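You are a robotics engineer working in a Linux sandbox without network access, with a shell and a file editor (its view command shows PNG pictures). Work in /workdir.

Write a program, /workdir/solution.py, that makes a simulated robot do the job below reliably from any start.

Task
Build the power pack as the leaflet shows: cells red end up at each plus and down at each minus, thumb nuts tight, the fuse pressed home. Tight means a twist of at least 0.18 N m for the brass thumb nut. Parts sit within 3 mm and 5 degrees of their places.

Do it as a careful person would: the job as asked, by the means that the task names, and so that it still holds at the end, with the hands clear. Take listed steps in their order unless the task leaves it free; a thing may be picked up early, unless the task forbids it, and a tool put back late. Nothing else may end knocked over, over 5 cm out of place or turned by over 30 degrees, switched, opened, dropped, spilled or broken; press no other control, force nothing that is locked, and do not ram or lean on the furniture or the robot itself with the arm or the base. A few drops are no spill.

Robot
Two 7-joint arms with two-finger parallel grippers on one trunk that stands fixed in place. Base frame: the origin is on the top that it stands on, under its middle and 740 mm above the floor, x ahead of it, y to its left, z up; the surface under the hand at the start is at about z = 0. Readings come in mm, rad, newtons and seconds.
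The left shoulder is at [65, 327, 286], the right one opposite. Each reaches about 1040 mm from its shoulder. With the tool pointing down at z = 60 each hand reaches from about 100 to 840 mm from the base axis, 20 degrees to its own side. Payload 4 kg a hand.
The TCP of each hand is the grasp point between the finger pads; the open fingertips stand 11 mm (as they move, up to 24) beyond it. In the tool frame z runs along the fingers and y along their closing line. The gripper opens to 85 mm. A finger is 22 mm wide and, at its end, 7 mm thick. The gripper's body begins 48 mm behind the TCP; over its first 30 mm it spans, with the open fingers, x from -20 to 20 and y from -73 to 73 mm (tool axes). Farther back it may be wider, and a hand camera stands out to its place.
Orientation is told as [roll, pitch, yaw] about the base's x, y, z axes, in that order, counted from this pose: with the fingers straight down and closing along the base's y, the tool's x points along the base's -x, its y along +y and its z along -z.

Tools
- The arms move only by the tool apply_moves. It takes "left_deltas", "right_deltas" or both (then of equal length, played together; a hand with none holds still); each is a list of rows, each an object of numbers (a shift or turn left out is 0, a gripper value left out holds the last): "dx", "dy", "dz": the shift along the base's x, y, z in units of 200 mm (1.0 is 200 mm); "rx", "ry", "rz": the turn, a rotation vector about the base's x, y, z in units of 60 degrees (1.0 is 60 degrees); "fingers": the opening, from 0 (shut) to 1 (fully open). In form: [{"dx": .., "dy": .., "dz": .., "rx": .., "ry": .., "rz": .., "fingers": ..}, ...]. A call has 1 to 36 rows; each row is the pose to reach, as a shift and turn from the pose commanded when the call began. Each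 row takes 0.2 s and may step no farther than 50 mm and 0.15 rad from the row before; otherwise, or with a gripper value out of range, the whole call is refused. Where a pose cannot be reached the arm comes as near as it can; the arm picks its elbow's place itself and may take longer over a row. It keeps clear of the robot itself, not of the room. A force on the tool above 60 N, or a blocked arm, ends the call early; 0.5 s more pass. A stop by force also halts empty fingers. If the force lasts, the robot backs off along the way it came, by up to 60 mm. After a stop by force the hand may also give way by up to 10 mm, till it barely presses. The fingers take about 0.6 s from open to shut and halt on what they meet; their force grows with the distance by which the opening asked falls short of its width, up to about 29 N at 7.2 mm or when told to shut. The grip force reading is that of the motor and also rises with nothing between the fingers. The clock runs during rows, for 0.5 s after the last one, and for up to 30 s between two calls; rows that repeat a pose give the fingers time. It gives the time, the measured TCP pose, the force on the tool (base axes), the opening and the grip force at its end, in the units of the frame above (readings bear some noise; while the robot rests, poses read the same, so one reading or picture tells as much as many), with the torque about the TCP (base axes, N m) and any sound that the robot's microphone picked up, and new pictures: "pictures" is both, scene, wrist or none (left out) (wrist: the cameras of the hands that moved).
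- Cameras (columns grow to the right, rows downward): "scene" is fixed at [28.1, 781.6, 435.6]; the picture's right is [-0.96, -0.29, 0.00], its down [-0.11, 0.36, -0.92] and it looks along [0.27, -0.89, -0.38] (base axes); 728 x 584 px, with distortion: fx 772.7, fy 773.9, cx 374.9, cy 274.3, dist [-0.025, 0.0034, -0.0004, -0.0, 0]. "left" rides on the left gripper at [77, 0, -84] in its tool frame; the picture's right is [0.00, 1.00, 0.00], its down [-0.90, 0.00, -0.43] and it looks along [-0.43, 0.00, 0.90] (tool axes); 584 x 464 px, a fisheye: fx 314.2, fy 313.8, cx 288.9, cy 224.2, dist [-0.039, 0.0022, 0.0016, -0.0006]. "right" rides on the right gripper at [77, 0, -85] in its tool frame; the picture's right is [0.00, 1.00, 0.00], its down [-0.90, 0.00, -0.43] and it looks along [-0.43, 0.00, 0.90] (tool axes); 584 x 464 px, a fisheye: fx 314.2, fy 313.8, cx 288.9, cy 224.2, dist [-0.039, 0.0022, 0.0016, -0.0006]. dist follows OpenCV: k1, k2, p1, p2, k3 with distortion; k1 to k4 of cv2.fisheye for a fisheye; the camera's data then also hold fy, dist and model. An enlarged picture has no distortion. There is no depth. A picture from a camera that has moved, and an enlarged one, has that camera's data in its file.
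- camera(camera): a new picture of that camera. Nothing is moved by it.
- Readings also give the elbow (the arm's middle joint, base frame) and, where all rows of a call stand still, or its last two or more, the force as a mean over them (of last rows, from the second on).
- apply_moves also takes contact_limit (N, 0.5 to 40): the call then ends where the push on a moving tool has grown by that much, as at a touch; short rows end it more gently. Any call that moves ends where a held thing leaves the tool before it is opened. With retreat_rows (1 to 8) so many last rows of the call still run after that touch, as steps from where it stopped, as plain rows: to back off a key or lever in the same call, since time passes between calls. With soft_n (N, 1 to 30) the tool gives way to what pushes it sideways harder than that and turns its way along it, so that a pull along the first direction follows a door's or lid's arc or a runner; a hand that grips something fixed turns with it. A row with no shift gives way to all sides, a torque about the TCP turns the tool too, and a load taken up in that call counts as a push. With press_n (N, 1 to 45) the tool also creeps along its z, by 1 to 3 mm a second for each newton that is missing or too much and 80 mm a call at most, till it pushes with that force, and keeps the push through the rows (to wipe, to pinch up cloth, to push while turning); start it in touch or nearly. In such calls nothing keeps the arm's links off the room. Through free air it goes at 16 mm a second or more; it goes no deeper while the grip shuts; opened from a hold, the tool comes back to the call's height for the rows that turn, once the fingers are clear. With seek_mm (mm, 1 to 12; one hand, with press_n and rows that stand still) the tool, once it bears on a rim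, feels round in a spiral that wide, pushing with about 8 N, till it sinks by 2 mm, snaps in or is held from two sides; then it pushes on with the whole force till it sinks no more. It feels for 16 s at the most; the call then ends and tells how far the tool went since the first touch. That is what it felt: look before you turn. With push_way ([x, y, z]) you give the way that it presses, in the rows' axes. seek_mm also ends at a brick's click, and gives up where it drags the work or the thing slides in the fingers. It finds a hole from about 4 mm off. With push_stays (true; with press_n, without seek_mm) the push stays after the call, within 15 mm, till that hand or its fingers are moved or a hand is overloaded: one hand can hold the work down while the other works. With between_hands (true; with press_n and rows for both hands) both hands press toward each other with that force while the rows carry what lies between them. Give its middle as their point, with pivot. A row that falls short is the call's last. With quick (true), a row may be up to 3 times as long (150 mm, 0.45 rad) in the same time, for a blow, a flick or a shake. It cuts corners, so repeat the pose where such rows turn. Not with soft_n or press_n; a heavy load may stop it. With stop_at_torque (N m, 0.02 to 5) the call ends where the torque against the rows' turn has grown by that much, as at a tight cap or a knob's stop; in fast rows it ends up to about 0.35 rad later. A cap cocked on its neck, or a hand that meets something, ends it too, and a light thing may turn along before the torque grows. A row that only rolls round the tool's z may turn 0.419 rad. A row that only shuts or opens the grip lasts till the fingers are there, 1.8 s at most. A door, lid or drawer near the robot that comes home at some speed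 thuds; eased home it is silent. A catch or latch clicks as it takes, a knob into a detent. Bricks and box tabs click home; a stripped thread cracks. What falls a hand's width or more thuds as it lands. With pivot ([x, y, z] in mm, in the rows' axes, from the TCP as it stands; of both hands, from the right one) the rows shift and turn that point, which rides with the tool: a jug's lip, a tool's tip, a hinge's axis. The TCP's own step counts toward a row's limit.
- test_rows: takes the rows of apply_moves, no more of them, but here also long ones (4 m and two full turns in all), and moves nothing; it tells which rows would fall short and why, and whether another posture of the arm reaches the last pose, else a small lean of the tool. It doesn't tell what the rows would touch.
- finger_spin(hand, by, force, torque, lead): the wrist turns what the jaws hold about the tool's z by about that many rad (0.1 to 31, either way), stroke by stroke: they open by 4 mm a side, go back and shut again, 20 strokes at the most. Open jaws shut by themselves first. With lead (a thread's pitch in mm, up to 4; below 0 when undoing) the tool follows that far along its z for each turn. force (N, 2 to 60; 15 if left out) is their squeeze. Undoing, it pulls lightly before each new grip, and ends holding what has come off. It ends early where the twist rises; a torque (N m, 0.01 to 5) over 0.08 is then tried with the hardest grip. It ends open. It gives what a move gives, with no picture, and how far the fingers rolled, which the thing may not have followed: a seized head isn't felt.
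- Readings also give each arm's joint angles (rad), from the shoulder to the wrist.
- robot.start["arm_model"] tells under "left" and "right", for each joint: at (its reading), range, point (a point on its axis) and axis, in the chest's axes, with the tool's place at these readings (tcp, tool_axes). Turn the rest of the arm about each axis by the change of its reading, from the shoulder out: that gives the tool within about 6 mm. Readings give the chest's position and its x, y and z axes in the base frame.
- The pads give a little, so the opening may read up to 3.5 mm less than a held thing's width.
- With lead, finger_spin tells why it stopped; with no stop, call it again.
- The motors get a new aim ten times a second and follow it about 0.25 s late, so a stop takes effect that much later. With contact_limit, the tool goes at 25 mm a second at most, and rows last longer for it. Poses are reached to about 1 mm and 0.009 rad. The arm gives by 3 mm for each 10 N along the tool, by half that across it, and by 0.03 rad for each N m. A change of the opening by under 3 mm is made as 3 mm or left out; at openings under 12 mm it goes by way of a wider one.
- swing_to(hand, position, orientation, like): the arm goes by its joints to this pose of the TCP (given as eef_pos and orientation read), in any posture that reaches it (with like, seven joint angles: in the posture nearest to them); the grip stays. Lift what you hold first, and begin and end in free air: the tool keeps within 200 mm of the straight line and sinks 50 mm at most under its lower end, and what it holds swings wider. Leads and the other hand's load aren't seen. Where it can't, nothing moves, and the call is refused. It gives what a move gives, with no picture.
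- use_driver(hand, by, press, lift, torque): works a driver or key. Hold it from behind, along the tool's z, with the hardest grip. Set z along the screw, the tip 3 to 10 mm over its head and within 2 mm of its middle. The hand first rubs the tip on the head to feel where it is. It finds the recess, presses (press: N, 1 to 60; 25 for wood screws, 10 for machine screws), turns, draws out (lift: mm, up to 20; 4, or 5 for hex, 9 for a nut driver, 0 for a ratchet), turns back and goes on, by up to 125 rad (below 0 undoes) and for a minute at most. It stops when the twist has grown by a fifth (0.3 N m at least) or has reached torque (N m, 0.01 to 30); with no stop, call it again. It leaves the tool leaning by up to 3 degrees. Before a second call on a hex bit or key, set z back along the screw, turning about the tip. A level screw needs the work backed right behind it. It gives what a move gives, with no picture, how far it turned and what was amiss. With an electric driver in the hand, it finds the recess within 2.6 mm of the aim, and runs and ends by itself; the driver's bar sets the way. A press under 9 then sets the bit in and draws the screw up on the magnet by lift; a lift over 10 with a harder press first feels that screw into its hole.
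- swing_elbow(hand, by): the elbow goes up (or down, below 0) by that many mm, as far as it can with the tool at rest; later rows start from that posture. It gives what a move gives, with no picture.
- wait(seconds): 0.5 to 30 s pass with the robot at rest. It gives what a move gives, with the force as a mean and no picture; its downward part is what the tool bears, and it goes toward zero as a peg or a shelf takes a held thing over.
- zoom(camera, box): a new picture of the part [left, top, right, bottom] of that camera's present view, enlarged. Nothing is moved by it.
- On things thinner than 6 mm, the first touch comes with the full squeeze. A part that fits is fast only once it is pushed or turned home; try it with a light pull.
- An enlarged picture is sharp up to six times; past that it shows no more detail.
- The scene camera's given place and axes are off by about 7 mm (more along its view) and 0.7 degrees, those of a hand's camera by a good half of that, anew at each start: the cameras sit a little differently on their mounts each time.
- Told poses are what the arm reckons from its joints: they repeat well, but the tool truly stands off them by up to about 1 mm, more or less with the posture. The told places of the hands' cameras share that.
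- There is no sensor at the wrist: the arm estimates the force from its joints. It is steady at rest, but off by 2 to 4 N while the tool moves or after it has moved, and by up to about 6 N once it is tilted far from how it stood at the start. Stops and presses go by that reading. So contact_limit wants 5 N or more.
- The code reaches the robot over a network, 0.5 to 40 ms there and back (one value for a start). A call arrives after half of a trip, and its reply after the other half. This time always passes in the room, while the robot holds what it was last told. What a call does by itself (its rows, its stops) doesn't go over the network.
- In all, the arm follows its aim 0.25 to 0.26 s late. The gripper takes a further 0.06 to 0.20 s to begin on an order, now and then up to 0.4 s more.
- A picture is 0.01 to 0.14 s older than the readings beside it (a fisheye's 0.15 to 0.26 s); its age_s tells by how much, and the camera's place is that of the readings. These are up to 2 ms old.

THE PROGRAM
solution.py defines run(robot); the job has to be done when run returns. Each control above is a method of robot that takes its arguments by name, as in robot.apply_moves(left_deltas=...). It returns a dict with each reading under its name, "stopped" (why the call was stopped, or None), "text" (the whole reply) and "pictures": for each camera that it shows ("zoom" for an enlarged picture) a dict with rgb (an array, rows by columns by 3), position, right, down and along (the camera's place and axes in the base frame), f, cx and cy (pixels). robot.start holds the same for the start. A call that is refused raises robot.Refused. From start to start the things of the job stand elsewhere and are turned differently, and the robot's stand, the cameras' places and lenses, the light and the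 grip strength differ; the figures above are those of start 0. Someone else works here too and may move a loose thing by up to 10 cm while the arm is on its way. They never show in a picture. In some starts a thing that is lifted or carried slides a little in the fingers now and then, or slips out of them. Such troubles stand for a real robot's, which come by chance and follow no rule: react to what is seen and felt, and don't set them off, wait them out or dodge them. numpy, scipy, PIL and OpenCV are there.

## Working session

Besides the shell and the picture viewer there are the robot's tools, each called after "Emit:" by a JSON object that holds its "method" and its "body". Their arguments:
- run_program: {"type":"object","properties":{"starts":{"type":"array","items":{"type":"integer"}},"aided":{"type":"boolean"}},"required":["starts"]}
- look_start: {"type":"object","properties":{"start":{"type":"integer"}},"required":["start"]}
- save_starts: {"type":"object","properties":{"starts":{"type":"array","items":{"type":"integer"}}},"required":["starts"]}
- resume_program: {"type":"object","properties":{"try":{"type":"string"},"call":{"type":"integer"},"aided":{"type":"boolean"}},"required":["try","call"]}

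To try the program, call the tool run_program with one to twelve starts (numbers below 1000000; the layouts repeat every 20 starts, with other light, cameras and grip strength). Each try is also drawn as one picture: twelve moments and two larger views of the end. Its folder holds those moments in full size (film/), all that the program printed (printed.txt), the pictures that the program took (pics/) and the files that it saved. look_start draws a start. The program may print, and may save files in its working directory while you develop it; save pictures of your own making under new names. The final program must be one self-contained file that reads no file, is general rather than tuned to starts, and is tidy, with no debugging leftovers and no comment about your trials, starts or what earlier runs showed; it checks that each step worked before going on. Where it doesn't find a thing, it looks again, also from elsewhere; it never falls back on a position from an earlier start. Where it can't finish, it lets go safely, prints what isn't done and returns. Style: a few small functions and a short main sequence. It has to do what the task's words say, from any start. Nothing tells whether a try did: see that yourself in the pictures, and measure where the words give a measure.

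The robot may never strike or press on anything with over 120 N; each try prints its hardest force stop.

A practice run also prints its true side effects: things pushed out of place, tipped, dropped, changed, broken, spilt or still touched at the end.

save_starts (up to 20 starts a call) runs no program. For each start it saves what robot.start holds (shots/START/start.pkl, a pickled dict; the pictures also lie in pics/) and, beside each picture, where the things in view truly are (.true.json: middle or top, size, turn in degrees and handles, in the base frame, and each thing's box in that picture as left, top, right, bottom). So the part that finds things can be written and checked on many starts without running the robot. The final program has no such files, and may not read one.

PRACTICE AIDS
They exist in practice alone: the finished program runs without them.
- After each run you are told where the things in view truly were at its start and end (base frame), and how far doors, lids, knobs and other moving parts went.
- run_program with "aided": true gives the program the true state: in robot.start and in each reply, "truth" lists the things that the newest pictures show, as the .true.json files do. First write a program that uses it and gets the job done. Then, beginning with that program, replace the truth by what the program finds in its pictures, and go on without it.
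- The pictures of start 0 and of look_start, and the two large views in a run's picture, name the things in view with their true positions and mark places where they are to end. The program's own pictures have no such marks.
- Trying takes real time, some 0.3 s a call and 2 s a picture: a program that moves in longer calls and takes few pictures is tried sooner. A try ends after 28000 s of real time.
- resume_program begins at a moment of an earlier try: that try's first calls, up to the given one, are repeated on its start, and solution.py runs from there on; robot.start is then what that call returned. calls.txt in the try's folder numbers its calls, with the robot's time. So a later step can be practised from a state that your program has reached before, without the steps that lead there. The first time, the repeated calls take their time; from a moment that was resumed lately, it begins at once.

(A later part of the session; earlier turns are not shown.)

Emit:
{"method": "run_program", "body": {"starts": [300,301,302,303,304,305,306,307,308,309,310,311]}}

```text
start 300: the program ran to its end; ended at 1336 s after 648 calls; force stops 0; side effects: none; picture: runs/052_start300/film.png
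truly, at the start (base frame, mm): power pack chassis middle [226.0, 34.0, 45.0], turned -150.0 degrees; pack cell middle [258.0, 332.0, 41.0], turned -92.0 degrees; pack cell middle [256.0, 262.0, 41.0], turned -92.0 degrees; pack cell middle [308.0, 330.0, 41.0], turned -92.0 degrees; pack cell middle [306.0, 260.0, 41.0], turned -92.0 degrees; pack cell middle [358.0, 329.0, 41.0], turned -92.0 degrees; pack cell middle [356.0, 259.0, 41.0], turned -92.0 degrees; pack cell middle [408.0, 327.0, 41.0], turned -92.0 degrees; pack cell middle [406.0, 257.0, 41.0], turned -92.0 degrees; contact plate middle [422.0, -225.0, 28.0], turned -92.0 degrees; spacer tube middle [329.0, -171.0, 42.0], turned -92.0 degrees; spacer tube middle [325.0, -271.0, 42.0], turned -92.0 degrees; brass thumb nut middle [195.0, -127.0, 16.0], turned 7.0 degrees; brass thumb nut middle [196.0, -320.0, 16.0], turned -49.0 degrees; yellow fuse middle [235.0, -265.0, 13.0], turned -18.0 degrees; power pack leaflet middle [601.0, 34.0, 133.0], turned -91.0 degrees
truly, at the end (base frame, mm): power pack chassis middle [227.0, 36.0, 45.0], turned -152.0 degrees; pack cell middle [225.0, 15.0, 40.0], turned -122.0 degrees; pack cell middle [247.0, 26.0, 40.0], turned -4.0 degrees; pack cell middle [203.0, 3.0, 40.0], turned 86.0 degrees; pack cell middle [186.0, 35.0, 40.0], turned -90.0 degrees; pack cell middle [252.0, 70.0, 40.0], turned -154.0 degrees; pack cell middle [208.0, 46.0, 40.0], turned -90.0 degrees; pack cell middle [230.0, 58.0, 40.0], turned -38.0 degrees; pack cell middle [269.0, 38.0, 40.0], turned -46.0 degrees; contact plate middle [226.0, 36.0, 81.0], turned -152.0 degrees; brass thumb nut middle [167.0, 4.0, 84.0], turned -21.0 degrees; brass thumb nut middle [287.0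, 69.0, 84.0], turned -99.0 degrees; yellow fuse middle [226.0, 36.0, 93.0], turned -152.0 degrees; blue work shirt middle [296.0, 691.0, 41.0], its own corners (two of the hem, then the upper outer ends) [[340.0, 826.0, 2.0], [314.0, 690.0, 1.0], [220.0, 776.0, 3.0], [374.0, 760.0, 1.0]], the middle of its top edge [288.0, 552.0, 9.0], 13% lying open

start 301: the program ran to its end; ended at 1388 s after 663 calls; force stops 0; side effects: none; picture: runs/052_start301/film.png
truly, at the start (base frame, mm): power pack chassis middle [274.0, -63.0, 45.0], turned -48.0 degrees; pack cell middle [205.0, 240.0, 41.0], turned -113.0 degrees; pack cell middle [254.0, 174.0, 41.0], turned -89.0 degrees; pack cell middle [303.0, 245.0, 41.0], turned -89.0 degrees; pack cell middle [304.0, 175.0, 41.0], turned -89.0 degrees; pack cell middle [353.0, 246.0, 41.0], turned -89.0 degrees; pack cell middle [354.0, 176.0, 41.0], turned -89.0 degrees; pack cell middle [403.0, 247.0, 41.0], turned -89.0 degrees; pack cell middle [456.0, 164.0, 41.0], turned 24.0 degrees; contact plate middle [430.0, -316.0, 28.0], turned -90.0 degrees; spacer tube middle [335.0, -266.0, 42.0], turned -90.0 degrees; spacer tube middle [335.0, -366.0, 42.0], turned -90.0 degrees; brass thumb nut middle [247.0, -213.0, 16.0], turned 113.0 degrees; brass thumb nut middle [199.0, -394.0, 16.0], turned 137.0 degrees; yellow fuse middle [208.0, -313.0, 13.0], turned -55.0 degrees; power pack leaflet middle [610.0, -60.0, 133.0], turned -90.0 degrees
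truly, at the end (base frame, mm): power pack chassis middle [275.0, -63.0, 45.0], turned -50.0 degrees; pack cell middle [297.0, -61.0, 40.0], turned 12.0 degrees; pack cell middle [281.0, -42.0, 40.0], turned -98.0 degrees; pack cell middle [313.0, -80.0, 40.0], turned -100.0 degrees; pack cell middle [265.0, -22.0, 40.0], turned 11.0 degrees; contact plate middle [276.0, -64.0, 81.0], turned -51.0 degrees; spacer tube middle [318.0, -115.0, 38.0], turned -90.0 degrees; spacer tube middle [232.0, -11.0, 38.0], turned -103.0 degrees; brass thumb nut middle [231.0, -11.0, 84.0], turned 113.0 degrees; yellow fuse middle [276.0, -64.0, 93.0], turned -51.0 degrees; blue work shirt middle [296.0, 590.0, 41.0], its own corners (two of the hem, then the upper outer ends) [[340.0, 726.0, 2.0], [314.0, 590.0, 1.0], [220.0, 676.0, 3.0], [374.0, 660.0, 1.0]], the middle of its top edge [288.0, 452.0, 9.0], 13% lying open
Trouble: the fingers did not close on the thumb nut.

start 302: the program ran to its end; ended at 1328 s after 639 calls; force stops 0; side effects: none; picture: runs/052_start302/film.png
truly, at the start (base frame, mm): power pack chassis middle [270.0, -74.0, 45.0], turned -135.0 degrees; pack cell middle [265.0, 243.0, 41.0], turned -92.0 degrees; pack cell middle [262.0, 173.0, 41.0], turned -92.0 degrees; pack cell middle [315.0, 241.0, 41.0], turned -92.0 degrees; pack cell middle [312.0, 171.0, 41.0], turned -92.0 degrees; pack cell middle [364.0, 239.0, 41.0], turned -92.0 degrees; pack cell middle [362.0, 169.0, 41.0], turned -92.0 degrees; pack cell middle [414.0, 237.0, 41.0], turned -92.0 degrees; pack cell middle [412.0, 167.0, 41.0], turned -92.0 degrees; contact plate middle [431.0, -331.0, 28.0], turned -94.0 degrees; spacer tube middle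 [339.0, -275.0, 42.0], turned -94.0 degrees; spacer tube middle [333.0, -375.0, 42.0], turned -94.0 degrees; brass thumb nut middle [252.0, -215.0, 16.0], turned 25.0 degrees; brass thumb nut middle [191.0, -425.0, 16.0], turned 104.0 degrees; yellow fuse middle [206.0, -272.0, 13.0], turned -44.0 degrees; pack parts board middle [336.0, -325.0, 14.0], turned -94.0 degrees
truly, at the end (base frame, mm): power pack chassis middle [271.0, -73.0, 45.0], turned -138.0 degrees; pack cell middle [275.0, -95.0, 40.0], turned -95.0 degrees; pack cell middle [231.0, -84.0, 40.0], turned -171.0 degrees; pack cell middle [269.0, -51.0, 40.0], turned 9.0 degrees; pack cell middle [256.0, -112.0, 40.0], turned -78.0 degrees; pack cell middle [312.0, -61.0, 40.0], turned -48.0 degrees; pack cell middle [250.0, -68.0, 40.0], turned -109.0 degrees; pack cell middle [293.0, -78.0, 40.0], turned -95.0 degrees; pack cell middle [287.0, -34.0, 40.0], turned -94.0 degrees; contact plate middle [271.0, -72.0, 81.0], turned -138.0 degrees; spacer tube middle [221.0, -118.0, 38.0], turned -96.0 degrees; spacer tube middle [321.0, -26.0, 38.0], turned 10.0 degrees; brass thumb nut middle [322.0, -27.0, 84.0], turned 1.0 degrees; brass thumb nut middle [221.0, -118.0, 84.0], turned 51.0 degrees; yellow fuse middle [271.0, -72.0, 93.0], turned 42.0 degrees; blue work shirt middle [296.0, 590.0, 41.0], its own corners (two of the hem, then the upper outer ends) [[340.0, 726.0, 2.0], [314.0, 590.0, 1.0], [220.0, 676.0, 3.0], [374.0, 660.0, 1.0]], the middle of its top edge [288.0, 452.0, 9.0], 13% lying open

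start 303: the program ran to its end; ended at 1616 s after 767 calls; force stops 0; side effects: none; picture: runs/052_start303/film.png
truly, at the start (base frame, mm): power pack chassis middle [389.0, -32.0, 45.0], turned -155.0 degrees; pack cell middle [253.0, 297.0, 41.0], turned -86.0 degrees; pack cell middle [258.0, 227.0, 41.0], turned -86.0 degrees; pack cell middle [303.0, 300.0, 41.0], turned -86.0 degrees; pack cell middle [308.0, 231.0, 41.0], turned -86.0 degrees; pack cell middle [353.0, 304.0, 41.0], turned -86.0 degrees; pack cell middle [358.0, 234.0, 41.0], turned -86.0 degrees; pack cell middle [403.0, 308.0, 41.0], turned -86.0 degrees; pack cell middle [393.0, 260.0, 41.0], turned -42.0 degrees; contact plate middle [432.0, -272.0, 28.0], turned -91.0 degrees; spacer tube middle [337.0, -221.0, 42.0], turned -91.0 degrees; spacer tube middle [336.0, -321.0, 42.0], turned -91.0 degrees; brass thumb nut middle [240.0, -221.0, 16.0], turned -177.0 degrees; brass thumb nut middle [226.0, -358.0, 16.0], turned -162.0 degrees; yellow fuse middle [233.0, -301.0, 13.0], turned -40.0 degrees; pack parts board middle [337.0, -271.0, 14.0], turned -91.0 degrees
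truly, at the end (base frame, mm): power pack chassis middle [389.0, -31.0, 45.0], turned -158.0 degrees; pack cell middle [347.0, -29.0, 40.0], turned -97.0 degrees; pack cell middle [394.0, -10.0, 40.0], turned -5.0 degrees; pack cell middle [417.0, -1.0, 40.0], turned -124.0 degrees; pack cell middle [371.0, -20.0, 40.0], turned -90.0 degrees; contact plate middle [388.0, -31.0, 81.0], turned -158.0 degrees; spacer tube middle [452.0, -5.0, 38.0], turned -93.0 degrees; spacer tube middle [326.0, -57.0, 38.0], turned -57.0 degrees; brass thumb nut middle [326.0, -57.0, 84.0], turned 160.0 degrees; brass thumb nut middle [452.0, -5.0, 84.0], turned 152.0 degrees; yellow fuse middle [389.0, -31.0, 93.0], turned 21.0 degrees; blue work shirt middle [296.0, 641.0, 41.0], its own corners (two of the hem, then the upper outer ends) [[340.0, 776.0, 2.0], [314.0, 640.0, 1.0], [220.0, 726.0, 3.0], [374.0, 710.0, 1.0]], the middle of its top edge [288.0, 502.0, 9.0], 13% lying open
Trouble: the right hand did not get there: stopped in row 9 (right hand): the held thing left the tool; the commanded pose is now the measured one.
Trouble: the left hand did not get there: stopped in row 3 (left hand): the held thing left the tool; the commanded pose is now the measured one.
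Trouble: the fingers did not close on the fuse.

start 304: the program ran to its end; ended at 1356 s after 666 calls; force stops 0; side effects: none; picture: runs/052_start304/film.png
truly, at the start (base frame, mm): power pack chassis middle [221.0, -39.0, 45.0], turned 168.0 degrees; pack cell middle [213.0, 261.0, 41.0], turned 16.0 degrees; pack cell middle [265.0, 196.0, 41.0], turned -86.0 degrees; pack cell middle [310.0, 270.0, 41.0], turned -86.0 degrees; pack cell middle [315.0, 200.0, 41.0], turned -86.0 degrees; pack cell middle [360.0, 273.0, 41.0], turned -86.0 degrees; pack cell middle [365.0, 204.0, 41.0], turned -86.0 degrees; pack cell middle [410.0, 277.0, 41.0], turned -86.0 degrees; pack cell middle [415.0, 207.0, 41.0], turned -86.0 degrees; contact plate middle [412.0, -271.0, 28.0], turned -91.0 degrees; spacer tube middle [318.0, -219.0, 42.0], turned -91.0 degrees; spacer tube middle [316.0, -319.0, 42.0], turned -91.0 degrees; brass thumb nut middle [202.0, -138.0, 9.0], turned -52.0 degrees; brass thumb nut middle [201.0, -374.0, 16.0], turned -93.0 degrees; yellow fuse middle [187.0, -214.0, 13.0], turned 111.0 degrees; power pack leaflet middle [610.0, -10.0, 133.0], turned -90.0 degrees
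truly, at the end (base frame, mm): power pack chassis middle [223.0, -39.0, 45.0], turned 166.0 degrees; pack cell middle [191.0, -12.0, 40.0], turned -88.0 degrees; pack cell middle [215.0, -19.0, 40.0], turned -103.0 degrees; pack cell middle [239.0, -25.0, 40.0], turned -23.0 degrees; pack cell middle [264.0, -30.0, 40.0], turned -58.0 degrees; contact plate middle [222.0, -39.0, 81.0], turned 166.0 degrees; spacer tube middle [157.0, -22.0, 38.0], turned -86.0 degrees; spacer tube middle [289.0, -54.0, 38.0], turned -91.0 degrees; brass thumb nut middle [157.0, -23.0, 84.0], turned -35.0 degrees; brass thumb nut middle [289.0, -55.0, 84.0], turned -163.0 degrees; yellow fuse middle [222.0, -39.0, 93.0], turned 166.0 degrees; blue work shirt middle [296.0, 641.0, 41.0], its own corners (two of the hem, then the upper outer ends) [[340.0, 776.0, 2.0], [314.0, 640.0, 1.0], [220.0, 726.0, 3.0], [374.0, 710.0, 1.0]], the middle of its top edge [288.0, 502.0, 9.0], 13% lying open
Trouble: the fingers did not close on the thumb nut.

start 305: the program ran to its end; ended at 1303 s after 632 calls; force stops 0; side effects: none; picture: runs/052_start305/film.png
truly, at the start (base frame, mm): power pack chassis middle [329.0, -46.0, 45.0], turned 77.0 degrees; pack cell middle [256.0, 238.0, 41.0], turned -92.0 degrees; pack cell middle [255.0, 168.0, 41.0], turned -92.0 degrees; pack cell middle [306.0, 237.0, 41.0], turned -92.0 degrees; pack cell middle [305.0, 167.0, 41.0], turned -92.0 degrees; pack cell middle [356.0, 236.0, 41.0], turned -92.0 degrees; pack cell middle [354.0, 166.0, 41.0], turned -92.0 degrees; pack cell middle [406.0, 234.0, 41.0], turned -92.0 degrees; pack cell middle [469.0, 142.0, 41.0], turned -90.0 degrees; contact plate middle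 [429.0, -296.0, 28.0], turned -88.0 degrees; spacer tube middle [332.0, -249.0, 42.0], turned -88.0 degrees; spacer tube middle [336.0, -349.0, 42.0], turned -88.0 degrees; brass thumb nut middle [241.0, -232.0, 16.0], turned -88.0 degrees; brass thumb nut middle [197.0, -360.0, 16.0], turned 21.0 degrees; yellow fuse middle [232.0, -271.0, 13.0], turned -164.0 degrees; pack cells board middle [330.0, 201.0, 12.0], turned -92.0 degrees
truly, at the end (base frame, mm): power pack chassis middle [330.0, -46.0, 45.0], turned 75.0 degrees; pack cell middle [316.0, -29.0, 40.0], turned -90.0 degrees; pack cell middle [309.0, -53.0, 40.0], turned -103.0 degrees; pack cell middle [321.0, -5.0, 40.0], turned -122.0 degrees; pack cell middle [356.0, -14.0, 40.0], turned -105.0 degrees; pack cell middle [302.0, -77.0, 40.0], turned -48.0 degrees; pack cell middle [350.0, -39.0, 40.0], turned -93.0 degrees; pack cell middle [344.0, -63.0, 40.0], turned -143.0 degrees; pack cell middle [337.0, -87.0, 40.0], turned -91.0 degrees; contact plate middle [330.0, -45.0, 81.0], turned 75.0 degrees; brass thumb nut middle [347.0, 20.0, 84.0], turned -128.0 degrees; brass thumb nut middle [312.0, -112.0, 84.0], turned -17.0 degrees; yellow fuse middle [330.0, -45.0, 93.0], turned 75.0 degrees; blue work shirt middle [296.0, 590.0, 41.0], its own corners (two of the hem, then the upper outer ends) [[340.0, 726.0, 2.0], [314.0, 590.0, 1.0], [220.0, 676.0, 3.0], [374.0, 660.0, 1.0]], the middle of its top edge [288.0, 452.0, 9.0], 13% lying open

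start 306: the program ran to its end; ended at 1269 s after 629 calls; force stops 0; side effects: none; picture: runs/052_start306/film.png
truly, at the start (base frame, mm): power pack chassis middle [206.0, -45.0, 45.0], turned -33.0 degrees; pack cell middle [212.0, 292.0, 41.0], turned -89.0 degrees; pack cell middle [213.0, 222.0, 41.0], turned -89.0 degrees; pack cell middle [262.0, 292.0, 41.0], turned -89.0 degrees; pack cell middle [263.0, 222.0, 41.0], turned -89.0 degrees; pack cell middle [312.0, 293.0, 41.0], turned -89.0 degrees; pack cell middle [313.0, 223.0, 41.0], turned -89.0 degrees; pack cell middle [362.0, 293.0, 41.0], turned -89.0 degrees; pack cell middle [363.0, 223.0, 41.0], turned -89.0 degrees; contact plate middle [380.0, -266.0, 28.0], turned -90.0 degrees; spacer tube middle [285.0, -216.0, 42.0], turned -90.0 degrees; spacer tube middle [285.0, -316.0, 42.0], turned -90.0 degrees; brass thumb nut middle [143.0, -167.0, 16.0], turned 32.0 degrees; brass thumb nut middle [195.0, -336.0, 16.0], turned -90.0 degrees; yellow fuse middle [195.0, -266.0, 24.0], turned -90.0 degrees; power pack leaflet middle [560.0, -10.0, 133.0], turned -90.0 degrees
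truly, at the end (base frame, mm): power pack chassis middle [208.0, -45.0, 45.0], turned -35.0 degrees; pack cell middle [228.0, -37.0, 40.0], turned 47.0 degrees; pack cell middle [208.0, -23.0, 40.0], turned -91.0 degrees; pack cell middle [228.0, -81.0, 40.0], turned -101.0 degrees; pack cell middle [249.0, -52.0, 40.0], turned -101.0 degrees; pack cell middle [188.0, -8.0, 40.0], turned 161.0 degrees; pack cell middle [207.0, -67.0, 40.0], turned -97.0 degrees; pack cell middle [187.0, -53.0, 40.0], turned 143.0 degrees; pack cell middle [167.0, -38.0, 40.0], turned -95.0 degrees; contact plate middle [208.0, -46.0, 81.0], turned -36.0 degrees; spacer tube middle [152.0, -6.0, 38.0], turned 69.0 degrees; brass thumb nut middle [263.0, -84.0, 84.0], turned 6.0 degrees; brass thumb nut middle [152.0, -6.0, 84.0], turned -138.0 degrees; yellow fuse middle [209.0, -46.0, 93.0], turned -36.0 degrees; blue work shirt middle [246.0, 641.0, 41.0], its own corners (two of the hem, then the upper outer ends) [[290.0, 776.0, 2.0], [264.0, 640.0, 1.0], [170.0, 726.0, 3.0], [324.0, 710.0, 1.0]], the middle of its top edge [238.0, 502.0, 9.0], 13% lying open
Trouble: the cell is not in the fingers as it was.

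start 307: the program ran to its end; ended at 1519 s after 725 calls; force stops 0; side effects: none; picture: runs/052_start307/film.png
truly, at the start (base frame, mm): power pack chassis middle [228.0, -96.0, 45.0], turned 173.0 degrees; pack cell middle [192.0, 222.0, 41.0], turned -139.0 degrees; pack cell middle [256.0, 155.0, 41.0], turned -87.0 degrees; pack cell middle [302.0, 228.0, 41.0], turned -87.0 degrees; pack cell middle [306.0, 158.0, 41.0], turned -87.0 degrees; pack cell middle [352.0, 230.0, 41.0], turned -87.0 degrees; pack cell middle [356.0, 160.0, 41.0], turned -87.0 degrees; pack cell middle [402.0, 232.0, 41.0], turned -87.0 degrees; pack cell middle [406.0, 162.0, 41.0], turned -87.0 degrees; contact plate middle [430.0, -316.0, 28.0], turned -90.0 degrees; spacer tube middle [335.0, -266.0, 42.0], turned -90.0 degrees; spacer tube middle [335.0, -366.0, 42.0], turned -90.0 degrees; brass thumb nut middle [232.0, -276.0, 16.0], turned -24.0 degrees; brass thumb nut middle [229.0, -415.0, 16.0], turned -23.0 degrees; yellow fuse middle [202.0, -323.0, 13.0], turned 123.0 degrees; power pack leaflet middle [598.0, -46.0, 133.0], turned -90.0 degrees
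truly, at the end (base frame, mm): power pack chassis middle [228.0, -94.0, 45.0], turned 170.0 degrees; pack cell middle [213.0, -110.0, 40.0], turned -158.0 degrees; pack cell middle [194.0, -70.0, 40.0], turned -98.0 degrees; pack cell middle [188.0, -106.0, 40.0], turned -98.0 degrees; pack cell middle [238.0, -115.0, 40.0], turned -100.0 degrees; pack cell middle [219.0, -75.0, 40.0], turned -99.0 degrees; pack cell middle [244.0, -79.0, 40.0], turned -39.0 degrees; pack cell middle [268.0, -83.0, 40.0], turned -57.0 degrees; contact plate middle [227.0, -95.0, 81.0], turned 170.0 degrees; spacer tube middle [296.0, -106.0, 38.0], turned -84.0 degrees; spacer tube middle [162.0, -82.0, 38.0], turned -84.0 degrees; brass thumb nut middle [295.0, -106.0, 84.0], turned -84.0 degrees; brass thumb nut middle [161.0, -83.0, 84.0], turned -88.0 degrees; yellow fuse middle [228.0, -95.0, 93.0], turned -10.0 degrees; blue work shirt middle [296.0, 591.0, 41.0], its own corners (two of the hem, then the upper outer ends) [[340.0, 726.0, 2.0], [314.0, 590.0, 1.0], [220.0, 676.0, 3.0], [374.0, 660.0, 1.0]], the middle of its top edge [288.0, 452.0, 9.0], 13% lying open
Trouble: the fingers did not close on the thumb nut.
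Trouble: the left hand did not get there: stopped in row 7 (left hand): the held thing left the tool; the commanded pose is now the measured one.

start 308: the program ran to its end; ended at 1487 s after 709 calls; force stops 0; side effects: none; picture: runs/052_start308/film.png
truly, at the start (base frame, mm): power pack chassis middle [367.0, -23.0, 45.0], turned -69.0 degrees; pack cell middle [224.0, 274.0, 41.0], turned 28.0 degrees; pack cell middle [258.0, 218.0, 41.0], turned -85.0 degrees; pack cell middle [302.0, 292.0, 41.0], turned -85.0 degrees; pack cell middle [307.0, 222.0, 41.0], turned -85.0 degrees; pack cell middle [352.0, 296.0, 41.0], turned -85.0 degrees; pack cell middle [357.0, 226.0, 41.0], turned -85.0 degrees; pack cell middle [402.0, 300.0, 41.0], turned -85.0 degrees; pack cell middle [407.0, 230.0, 41.0], turned -85.0 degrees; contact plate middle [430.0, -266.0, 28.0], turned -90.0 degrees; spacer tube middle [335.0, -216.0, 42.0], turned -90.0 degrees; spacer tube middle [335.0, -316.0, 42.0], turned -90.0 degrees; brass thumb nut middle [228.0, -156.0, 16.0], turned -133.0 degrees; brass thumb nut middle [236.0, -316.0, 16.0], turned -100.0 degrees; yellow fuse middle [210.0, -264.0, 13.0], turned -142.0 degrees; power pack leaflet middle [602.0, 20.0, 133.0], turned -90.0 degrees
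truly, at the end (base frame, mm): power pack chassis middle [368.0, -24.0, 45.0], turned -71.0 degrees; pack cell middle [363.0, -65.0, 40.0], turned -109.0 degrees; pack cell middle [355.0, -41.0, 40.0], turned -82.0 degrees; contact plate middle [368.0, -25.0, 81.0], turned -72.0 degrees; spacer tube middle [346.0, 41.0, 38.0], turned -90.0 degrees; spacer tube middle [390.0, -88.0, 38.0], turned -84.0 degrees; brass thumb nut middle [390.0, -88.0, 84.0], turned -141.0 degrees; brass thumb nut middle [346.0, 41.0, 84.0], turned 112.0 degrees; yellow fuse middle [369.0, -25.0, 93.0], turned 109.0 degrees; blue work shirt middle [296.0, 641.0, 41.0], its own corners (two of the hem, then the upper outer ends) [[340.0, 776.0, 2.0], [314.0, 640.0, 1.0], [220.0, 726.0, 3.0], [374.0, 710.0, 1.0]], the middle of its top edge [288.0, 502.0, 9.0], 13% lying open
Trouble: the fingers did not close on the thumb nut.
Trouble: the thumb nut is not in the fingers as it was.

start 309: the program ran to its end; ended at 1434 s after 672 calls; force stops 0; side effects: none; picture: runs/052_start309/film.png
truly, at the start (base frame, mm): power pack chassis middle [304.0, 20.0, 45.0], turned 34.0 degrees; pack cell middle [262.0, 306.0, 41.0], turned -94.0 degrees; pack cell middle [257.0, 236.0, 41.0], turned -94.0 degrees; pack cell middle [312.0, 302.0, 41.0], turned -94.0 degrees; pack cell middle [307.0, 233.0, 41.0], turned -94.0 degrees; pack cell middle [362.0, 299.0, 41.0], turned -94.0 degrees; pack cell middle [357.0, 229.0, 41.0], turned -94.0 degrees; pack cell middle [412.0, 295.0, 41.0], turned -94.0 degrees; pack cell middle [460.0, 206.0, 41.0], turned 32.0 degrees; contact plate middle [408.0, -265.0, 28.0], turned -89.0 degrees; spacer tube middle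 [312.0, -217.0, 42.0], turned -89.0 degrees; spacer tube middle [314.0, -317.0, 42.0], turned -89.0 degrees; brass thumb nut middle [210.0, -223.0, 16.0], turned -61.0 degrees; brass thumb nut middle [196.0, -366.0, 16.0], turned 27.0 degrees; yellow fuse middle [190.0, -263.0, 13.0], turned 29.0 degrees; power pack leaflet middle [610.0, -10.0, 133.0], turned -90.0 degrees
truly, at the end (base frame, mm): power pack chassis middle [305.0, 20.0, 45.0], turned 33.0 degrees; pack cell middle [306.0, 42.0, 40.0], turned -60.0 degrees; pack cell middle [285.0, 29.0, 40.0], turned -97.0 degrees; pack cell middle [264.0, 16.0, 40.0], turned -149.0 degrees; pack cell middle [327.0, 56.0, 40.0], turned -136.0 degrees; contact plate middle [306.0, 20.0, 81.0], turned 32.0 degrees; spacer tube middle [248.0, -16.0, 38.0], turned -85.0 degrees; spacer tube middle [363.0, 57.0, 38.0], turned -114.0 degrees; brass thumb nut middle [362.0, 57.0, 84.0], turned -102.0 degrees; brass thumb nut middle [248.0, -16.0, 84.0], turned -12.0 degrees; yellow fuse middle [306.0, 20.0, 93.0], turned -148.0 degrees; blue work shirt middle [296.0, 641.0, 41.0], its own corners (two of the hem, then the upper outer ends) [[340.0, 776.0, 2.0], [314.0, 640.0, 1.0], [220.0, 726.0, 3.0], [374.0, 710.0, 1.0]], the middle of its top edge [288.0, 502.0, 9.0], 13% lying open
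Trouble: the fingers did not close on the fuse.

start 310: the program ran to its end; ended at 1352 s after 651 calls; force stops 0; side effects: none; picture: runs/052_start310/film.png
truly, at the start (base frame, mm): power pack chassis middle [219.0, -20.0, 45.0], turned 63.0 degrees; pack cell middle [251.0, 285.0, 41.0], turned -87.0 degrees; pack cell middle [255.0, 216.0, 41.0], turned -87.0 degrees; pack cell middle [301.0, 288.0, 41.0], turned -87.0 degrees; pack cell middle [305.0, 218.0, 41.0], turned -87.0 degrees; pack cell middle [351.0, 291.0, 41.0], turned -87.0 degrees; pack cell middle [355.0, 221.0, 41.0], turned -87.0 degrees; pack cell middle [401.0, 293.0, 41.0], turned -87.0 degrees; pack cell middle [404.0, 223.0, 41.0], turned -87.0 degrees; contact plate middle [430.0, -266.0, 28.0], turned -90.0 degrees; spacer tube middle [335.0, -216.0, 42.0], turned -90.0 degrees; spacer tube middle [335.0, -316.0, 42.0], turned -90.0 degrees; brass thumb nut middle [191.0, -172.0, 16.0], turned 114.0 degrees; brass thumb nut middle [205.0, -362.0, 16.0], turned 9.0 degrees; yellow fuse middle [197.0, -254.0, 13.0], turned -90.0 degrees; power pack leaflet middle [607.0, 50.0, 133.0], turned -92.0 degrees
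truly, at the end (base frame, mm): power pack chassis middle [221.0, -20.0, 45.0], turned 60.0 degrees; pack cell middle [212.0, 0.0, 40.0], turned -93.0 degrees; pack cell middle [256.0, 3.0, 40.0], turned 31.0 degrees; pack cell middle [225.0, 22.0, 40.0], turned -86.0 degrees; pack cell middle [199.0, -22.0, 40.0], turned 137.0 degrees; pack cell middle [243.0, -18.0, 40.0], turned -72.0 degrees; pack cell middle [186.0, -43.0, 40.0], turned -14.0 degrees; pack cell middle [231.0, -40.0, 40.0], turned -100.0 degrees; pack cell middle [218.0, -61.0, 40.0], turned -87.0 degrees; contact plate middle [222.0, -20.0, 81.0], turned 59.0 degrees; brass thumb nut middle [255.0, 38.0, 84.0], turned 61.0 degrees; brass thumb nut middle [187.0, -79.0, 84.0], turned -36.0 degrees; yellow fuse middle [222.0, -20.0, 93.0], turned -121.0 degrees; blue work shirt middle [296.0, 640.0, 41.0], its own corners (two of the hem, then the upper outer ends) [[340.0, 776.0, 2.0], [314.0, 640.0, 1.0], [220.0, 726.0, 3.0], [374.0, 710.0, 1.0]], the middle of its top edge [288.0, 502.0, 9.0], 13% lying open

start 311: the program ran to its end; ended at 1326 s after 628 calls; force stops 0; side effects: none; picture: runs/052_start311/film.png
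truly, at the start (base frame, mm): power pack chassis middle [214.0, -23.0, 45.0], turned 58.0 degrees; pack cell middle [256.0, 299.0, 41.0], turned -87.0 degrees; pack cell middle [260.0, 229.0, 41.0], turned -87.0 degrees; pack cell middle [306.0, 302.0, 41.0], turned -87.0 degrees; pack cell middle [310.0, 232.0, 41.0], turned -87.0 degrees; pack cell middle [356.0, 305.0, 41.0], turned -87.0 degrees; pack cell middle [360.0, 235.0, 41.0], turned -87.0 degrees; pack cell middle [406.0, 308.0, 41.0], turned -87.0 degrees; pack cell middle [410.0, 238.0, 41.0], turned -87.0 degrees; contact plate middle [423.0, -293.0, 28.0], turned -97.0 degrees; spacer tube middle [335.0, -231.0, 42.0], turned -97.0 degrees; spacer tube middle [322.0, -330.0, 42.0], turned -97.0 degrees; brass thumb nut middle [206.0, -162.0, 16.0], turned -35.0 degrees; brass thumb nut middle [196.0, -313.0, 16.0], turned 40.0 degrees; yellow fuse middle [213.0, -263.0, 13.0], turned -63.0 degrees; power pack leaflet middle [610.0, -3.0, 133.0], turned -92.0 degrees
truly, at the end (base frame, mm): power pack chassis middle [215.0, -22.0, 45.0], turned 55.0 degrees; pack cell middle [208.0, -1.0, 40.0], turned -93.0 degrees; pack cell middle [193.0, -22.0, 40.0], turned -180.0 degrees; pack cell middle [223.0, 19.0, 40.0], turned -91.0 degrees; pack cell middle [252.0, -2.0, 40.0], turned 25.0 degrees; pack cell middle [179.0, -42.0, 40.0], turned -153.0 degrees; pack cell middle [238.0, -23.0, 40.0], turned -92.0 degrees; pack cell middle [223.0, -43.0, 40.0], turned -107.0 degrees; pack cell middle [209.0, -63.0, 40.0], turned -90.0 degrees; contact plate middle [216.0, -21.0, 81.0], turned 54.0 degrees; spacer tube middle [176.0, -77.0, 38.0], turned -85.0 degrees; brass thumb nut middle [176.0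, -78.0, 84.0], turned 9.0 degrees; yellow fuse middle [216.0, -22.0, 93.0], turned -126.0 degrees; blue work shirt middle [296.0, 640.0, 41.0], its own corners (two of the hem, then the upper outer ends) [[340.0, 776.0, 2.0], [314.0, 640.0, 1.0], [220.0, 726.0, 3.0], [374.0, 710.0, 1.0]], the middle of its top edge [288.0, 502.0, 9.0], 13% lying open
```

```bash
cd /workdir && cp solution.py solution_052.py && rm -rf src_052 && cp -r src src_052 && for s in 300 301 302 303 304 305 306 307 308 309 310 311; do echo "$s: $(grep -c 'Not done' runs/052_start$s/printed.txt) not-done, $(grep -c Trouble runs/052_start$s/printed.txt) troubles"; done; ls runs/052_start301 runs/052_start301/film; head -c 1500 runs/052_start301/calls.txt
```

```text
300: 0 not-done, 0 troubles
301: 0 not-done, 1 troubles
302: 0 not-done, 0 troubles
303: 0 not-done, 3 troubles
304: 0 not-done, 1 troubles
305: 0 not-done, 0 troubles
306: 0 not-done, 1 troubles
307: 0 not-done, 2 troubles
308: 0 not-done, 2 troubles
309: 0 not-done, 1 troubles
310: 0 not-done, 0 troubles
311: 0 not-done, 0 troubles
runs/052_start301:
calls.txt
film
film.png
pics
printed.txt
solution.py

runs/052_start301/film:
00_0s.png
01_41s.png
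02_79s.png
03_167s.png
04_236s.png
05_331s.png
06_458s.png
07_638s.png
08_847s.png
09_1067s.png
10_1250s.png
11_1388s.png
1 0.1 s camera
2 0.1 s camera
3 7.8 s apply_moves
4 9.2 s apply_moves
5 12.5 s apply_moves
6 13.6 s wait
7 13.6 s camera
8 19.0 s wait
9 19.0 s zoom
10 22.5 s apply_moves
11 23.5 s wait
12 23.5 s zoom
13 26.6 s apply_moves
14 27.6 s wait
15 27.6 s zoom
16 30.9 s apply_moves
17 31.9 s wait
18 31.9 s zoom
19 35.0 s apply_moves
20 36.0 s wait
21 36.0 s zoom
22 40.8 s apply_moves
23 46.6 s apply_moves
24 47.6 s wait
25 47.6 s camera
26 48.7 s wait
27 48.7 s zoom
28 51.7 s apply_moves
29 52.7 s wait
30 52.8 s zoom
31 55.8 s apply_moves
32 56.8 s wait
33 56.9 s zoom
34 60.1 s apply_moves
35 61.1 s wait
36 61.1 s zoom
37 64.2 s apply_moves
38 65.2 s wait
39 65.2 s zoom
40 68.5 s apply_moves
41 69.5 s wait
42 69.6 s camera
43 72.3 s apply_moves
44 73.4 s wait
45 73.4 s camera
46 78.8 s apply_moves
47 79.8 s wait
48 79.8 s camera
49 85.8 s apply_moves
50 89.9 s apply_moves
51 91.0 s wait
52 91.0 s camera
53 93.7 s apply_moves
54 94.8 s wait
55 94.8 s camera
56 100.2 s apply_moves
57 101.2 s wait
58 101.2 s camera
59 131.9 s apply_moves
60 137.7 s swing_to
61 137.8 s test_rows
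62 140.9 s apply_moves
63 142.0 s wait
64 142.0 s zoom
65 144.0 s test_rows
66 145.4 s apply_moves
67 146.5 s apply_moves
68 147.2 s apply_moves
69 148.7 s apply_moves
70 149.6 s apply_moves
71 151.7 s apply_moves
72 152.8 s wait
73 152.8 s zoom
74 155.3 s apply_moves
75 156.3 s wait
76 156.4 s zoom
77 157.5 s wait
78 157.5 s zoom
79 161.6 s apply_moves
80 163.1 s apply_moves
81 164.0 s apply_moves
82 165.5 s app
```

View /workdir/runs/052_start301/film.png

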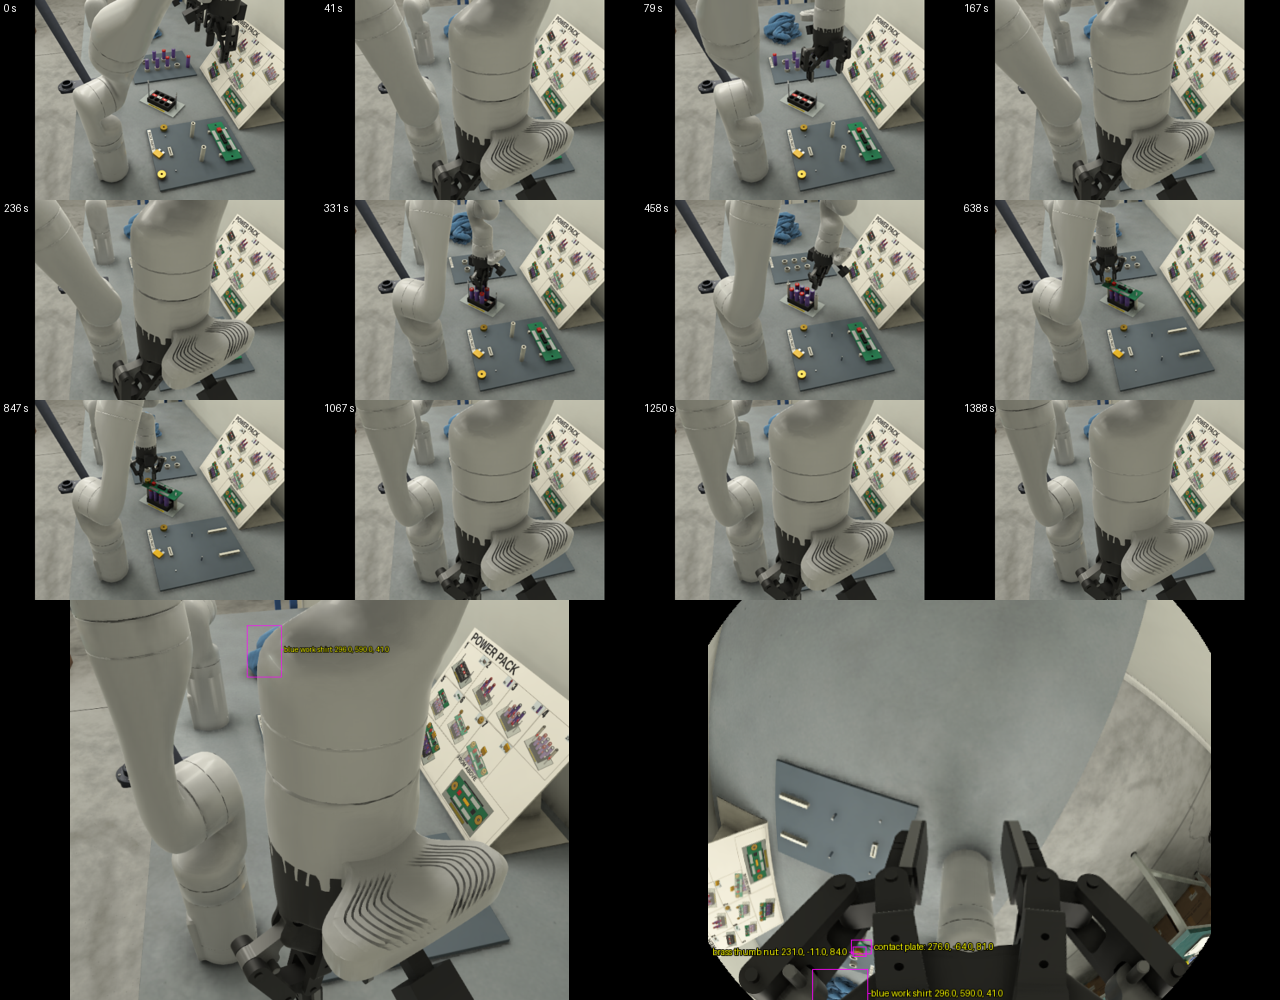

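```bash
cd /workdir && for s in 300 301 302 303 304 305 306 307 308 309 310 311; do ls runs/052_start$s/pics/*.png | tail -3 | tr '\n' ' '; echo; done; cat dev/tile.py; tail -5 runs/052_start301/printed.txt | cut -c1-300
```

```text
runs/052_start300/pics/696_zoom.png runs/052_start300/pics/703_zoom.png runs/052_start300/pics/705_zoom.png 
runs/052_start301/pics/710_zoom.png runs/052_start301/pics/717_zoom.png runs/052_start301/pics/719_zoom.png 
runs/052_start302/pics/684_zoom.png runs/052_start302/pics/693_zoom.png runs/052_start302/pics/695_zoom.png 
runs/052_start303/pics/815_zoom.png runs/052_start303/pics/823_zoom.png runs/052_start303/pics/825_zoom.png 
runs/052_start304/pics/712_zoom.png runs/052_start304/pics/720_zoom.png runs/052_start304/pics/722_zoom.png 
runs/052_start305/pics/675_zoom.png runs/052_start305/pics/683_zoom.png runs/052_start305/pics/685_zoom.png 
runs/052_start306/pics/673_zoom.png runs/052_start306/pics/681_zoom.png runs/052_start306/pics/683_zoom.png 
runs/052_start307/pics/772_zoom.png runs/052_start307/pics/781_zoom.png runs/052_start307/pics/783_zoom.png 
runs/052_start308/pics/754_zoom.png runs/052_start308/pics/762_zoom.png runs/052_start308/pics/764_zoom.png 
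runs/052_start309/pics/720_zoom.png runs/052_start309/pics/728_zoom.png runs/052_start309/pics/730_zoom.png 
runs/052_start310/pics/698_zoom.png runs/052_start310/pics/705_zoom.png runs/052_start310/pics/707_zoom.png 
runs/052_start311/pics/673_zoom.png runs/052_start311/pics/682_zoom.png runs/052_start311/pics/684_zoom.png 
import sys,cv2,numpy as np
def tile(ims,cols,size=None,out='/workdir/dev/v.png',labels=None):
    h=max(i.shape[0] for i in ims); w=max(i.shape[1] for i in ims)
    o=[]
    for k,i in enumerate(ims):
        c=np.zeros((h,w,3),np.uint8); c[:i.shape[0],:i.shape[1]]=i
        if size: c=cv2.resize(c,(size,int(size*h/w)),interpolation=cv2.INTER_AREA)
        if labels: cv2.putText(c,str(labels[k]),(4,16),0,0.55,(0,255,255),1,cv2.LINE_AA)
        o.append(c)
    while len(o)%cols: o.append(np.zeros_like(o[0]))
    cv2.imwrite(out,np.vstack([np.hstack(o[r:r+cols]) for r in range(0,len(o),cols)]))
if __name__=='__main__':
    cols=int(sys.argv[1]); size=int(sys.argv[2]) or None
    tile([cv2.imread(f) for f in sys.argv[3:]],cols,size,labels=[f.split('/')[-1][:-4] for f in sys.argv[3:]])
Trouble: the fingers did not close on the thumb nut.
```

```bash
cd /workdir && F=""; for s in 300 301 302 303 304 305 306 307 308 309 310 311; do F="$F $(ls runs/052_start$s/pics/*.png | tail -2 | head -1)"; done; python dev/tile.py 4 380 $F
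```

```text
(no output)
```

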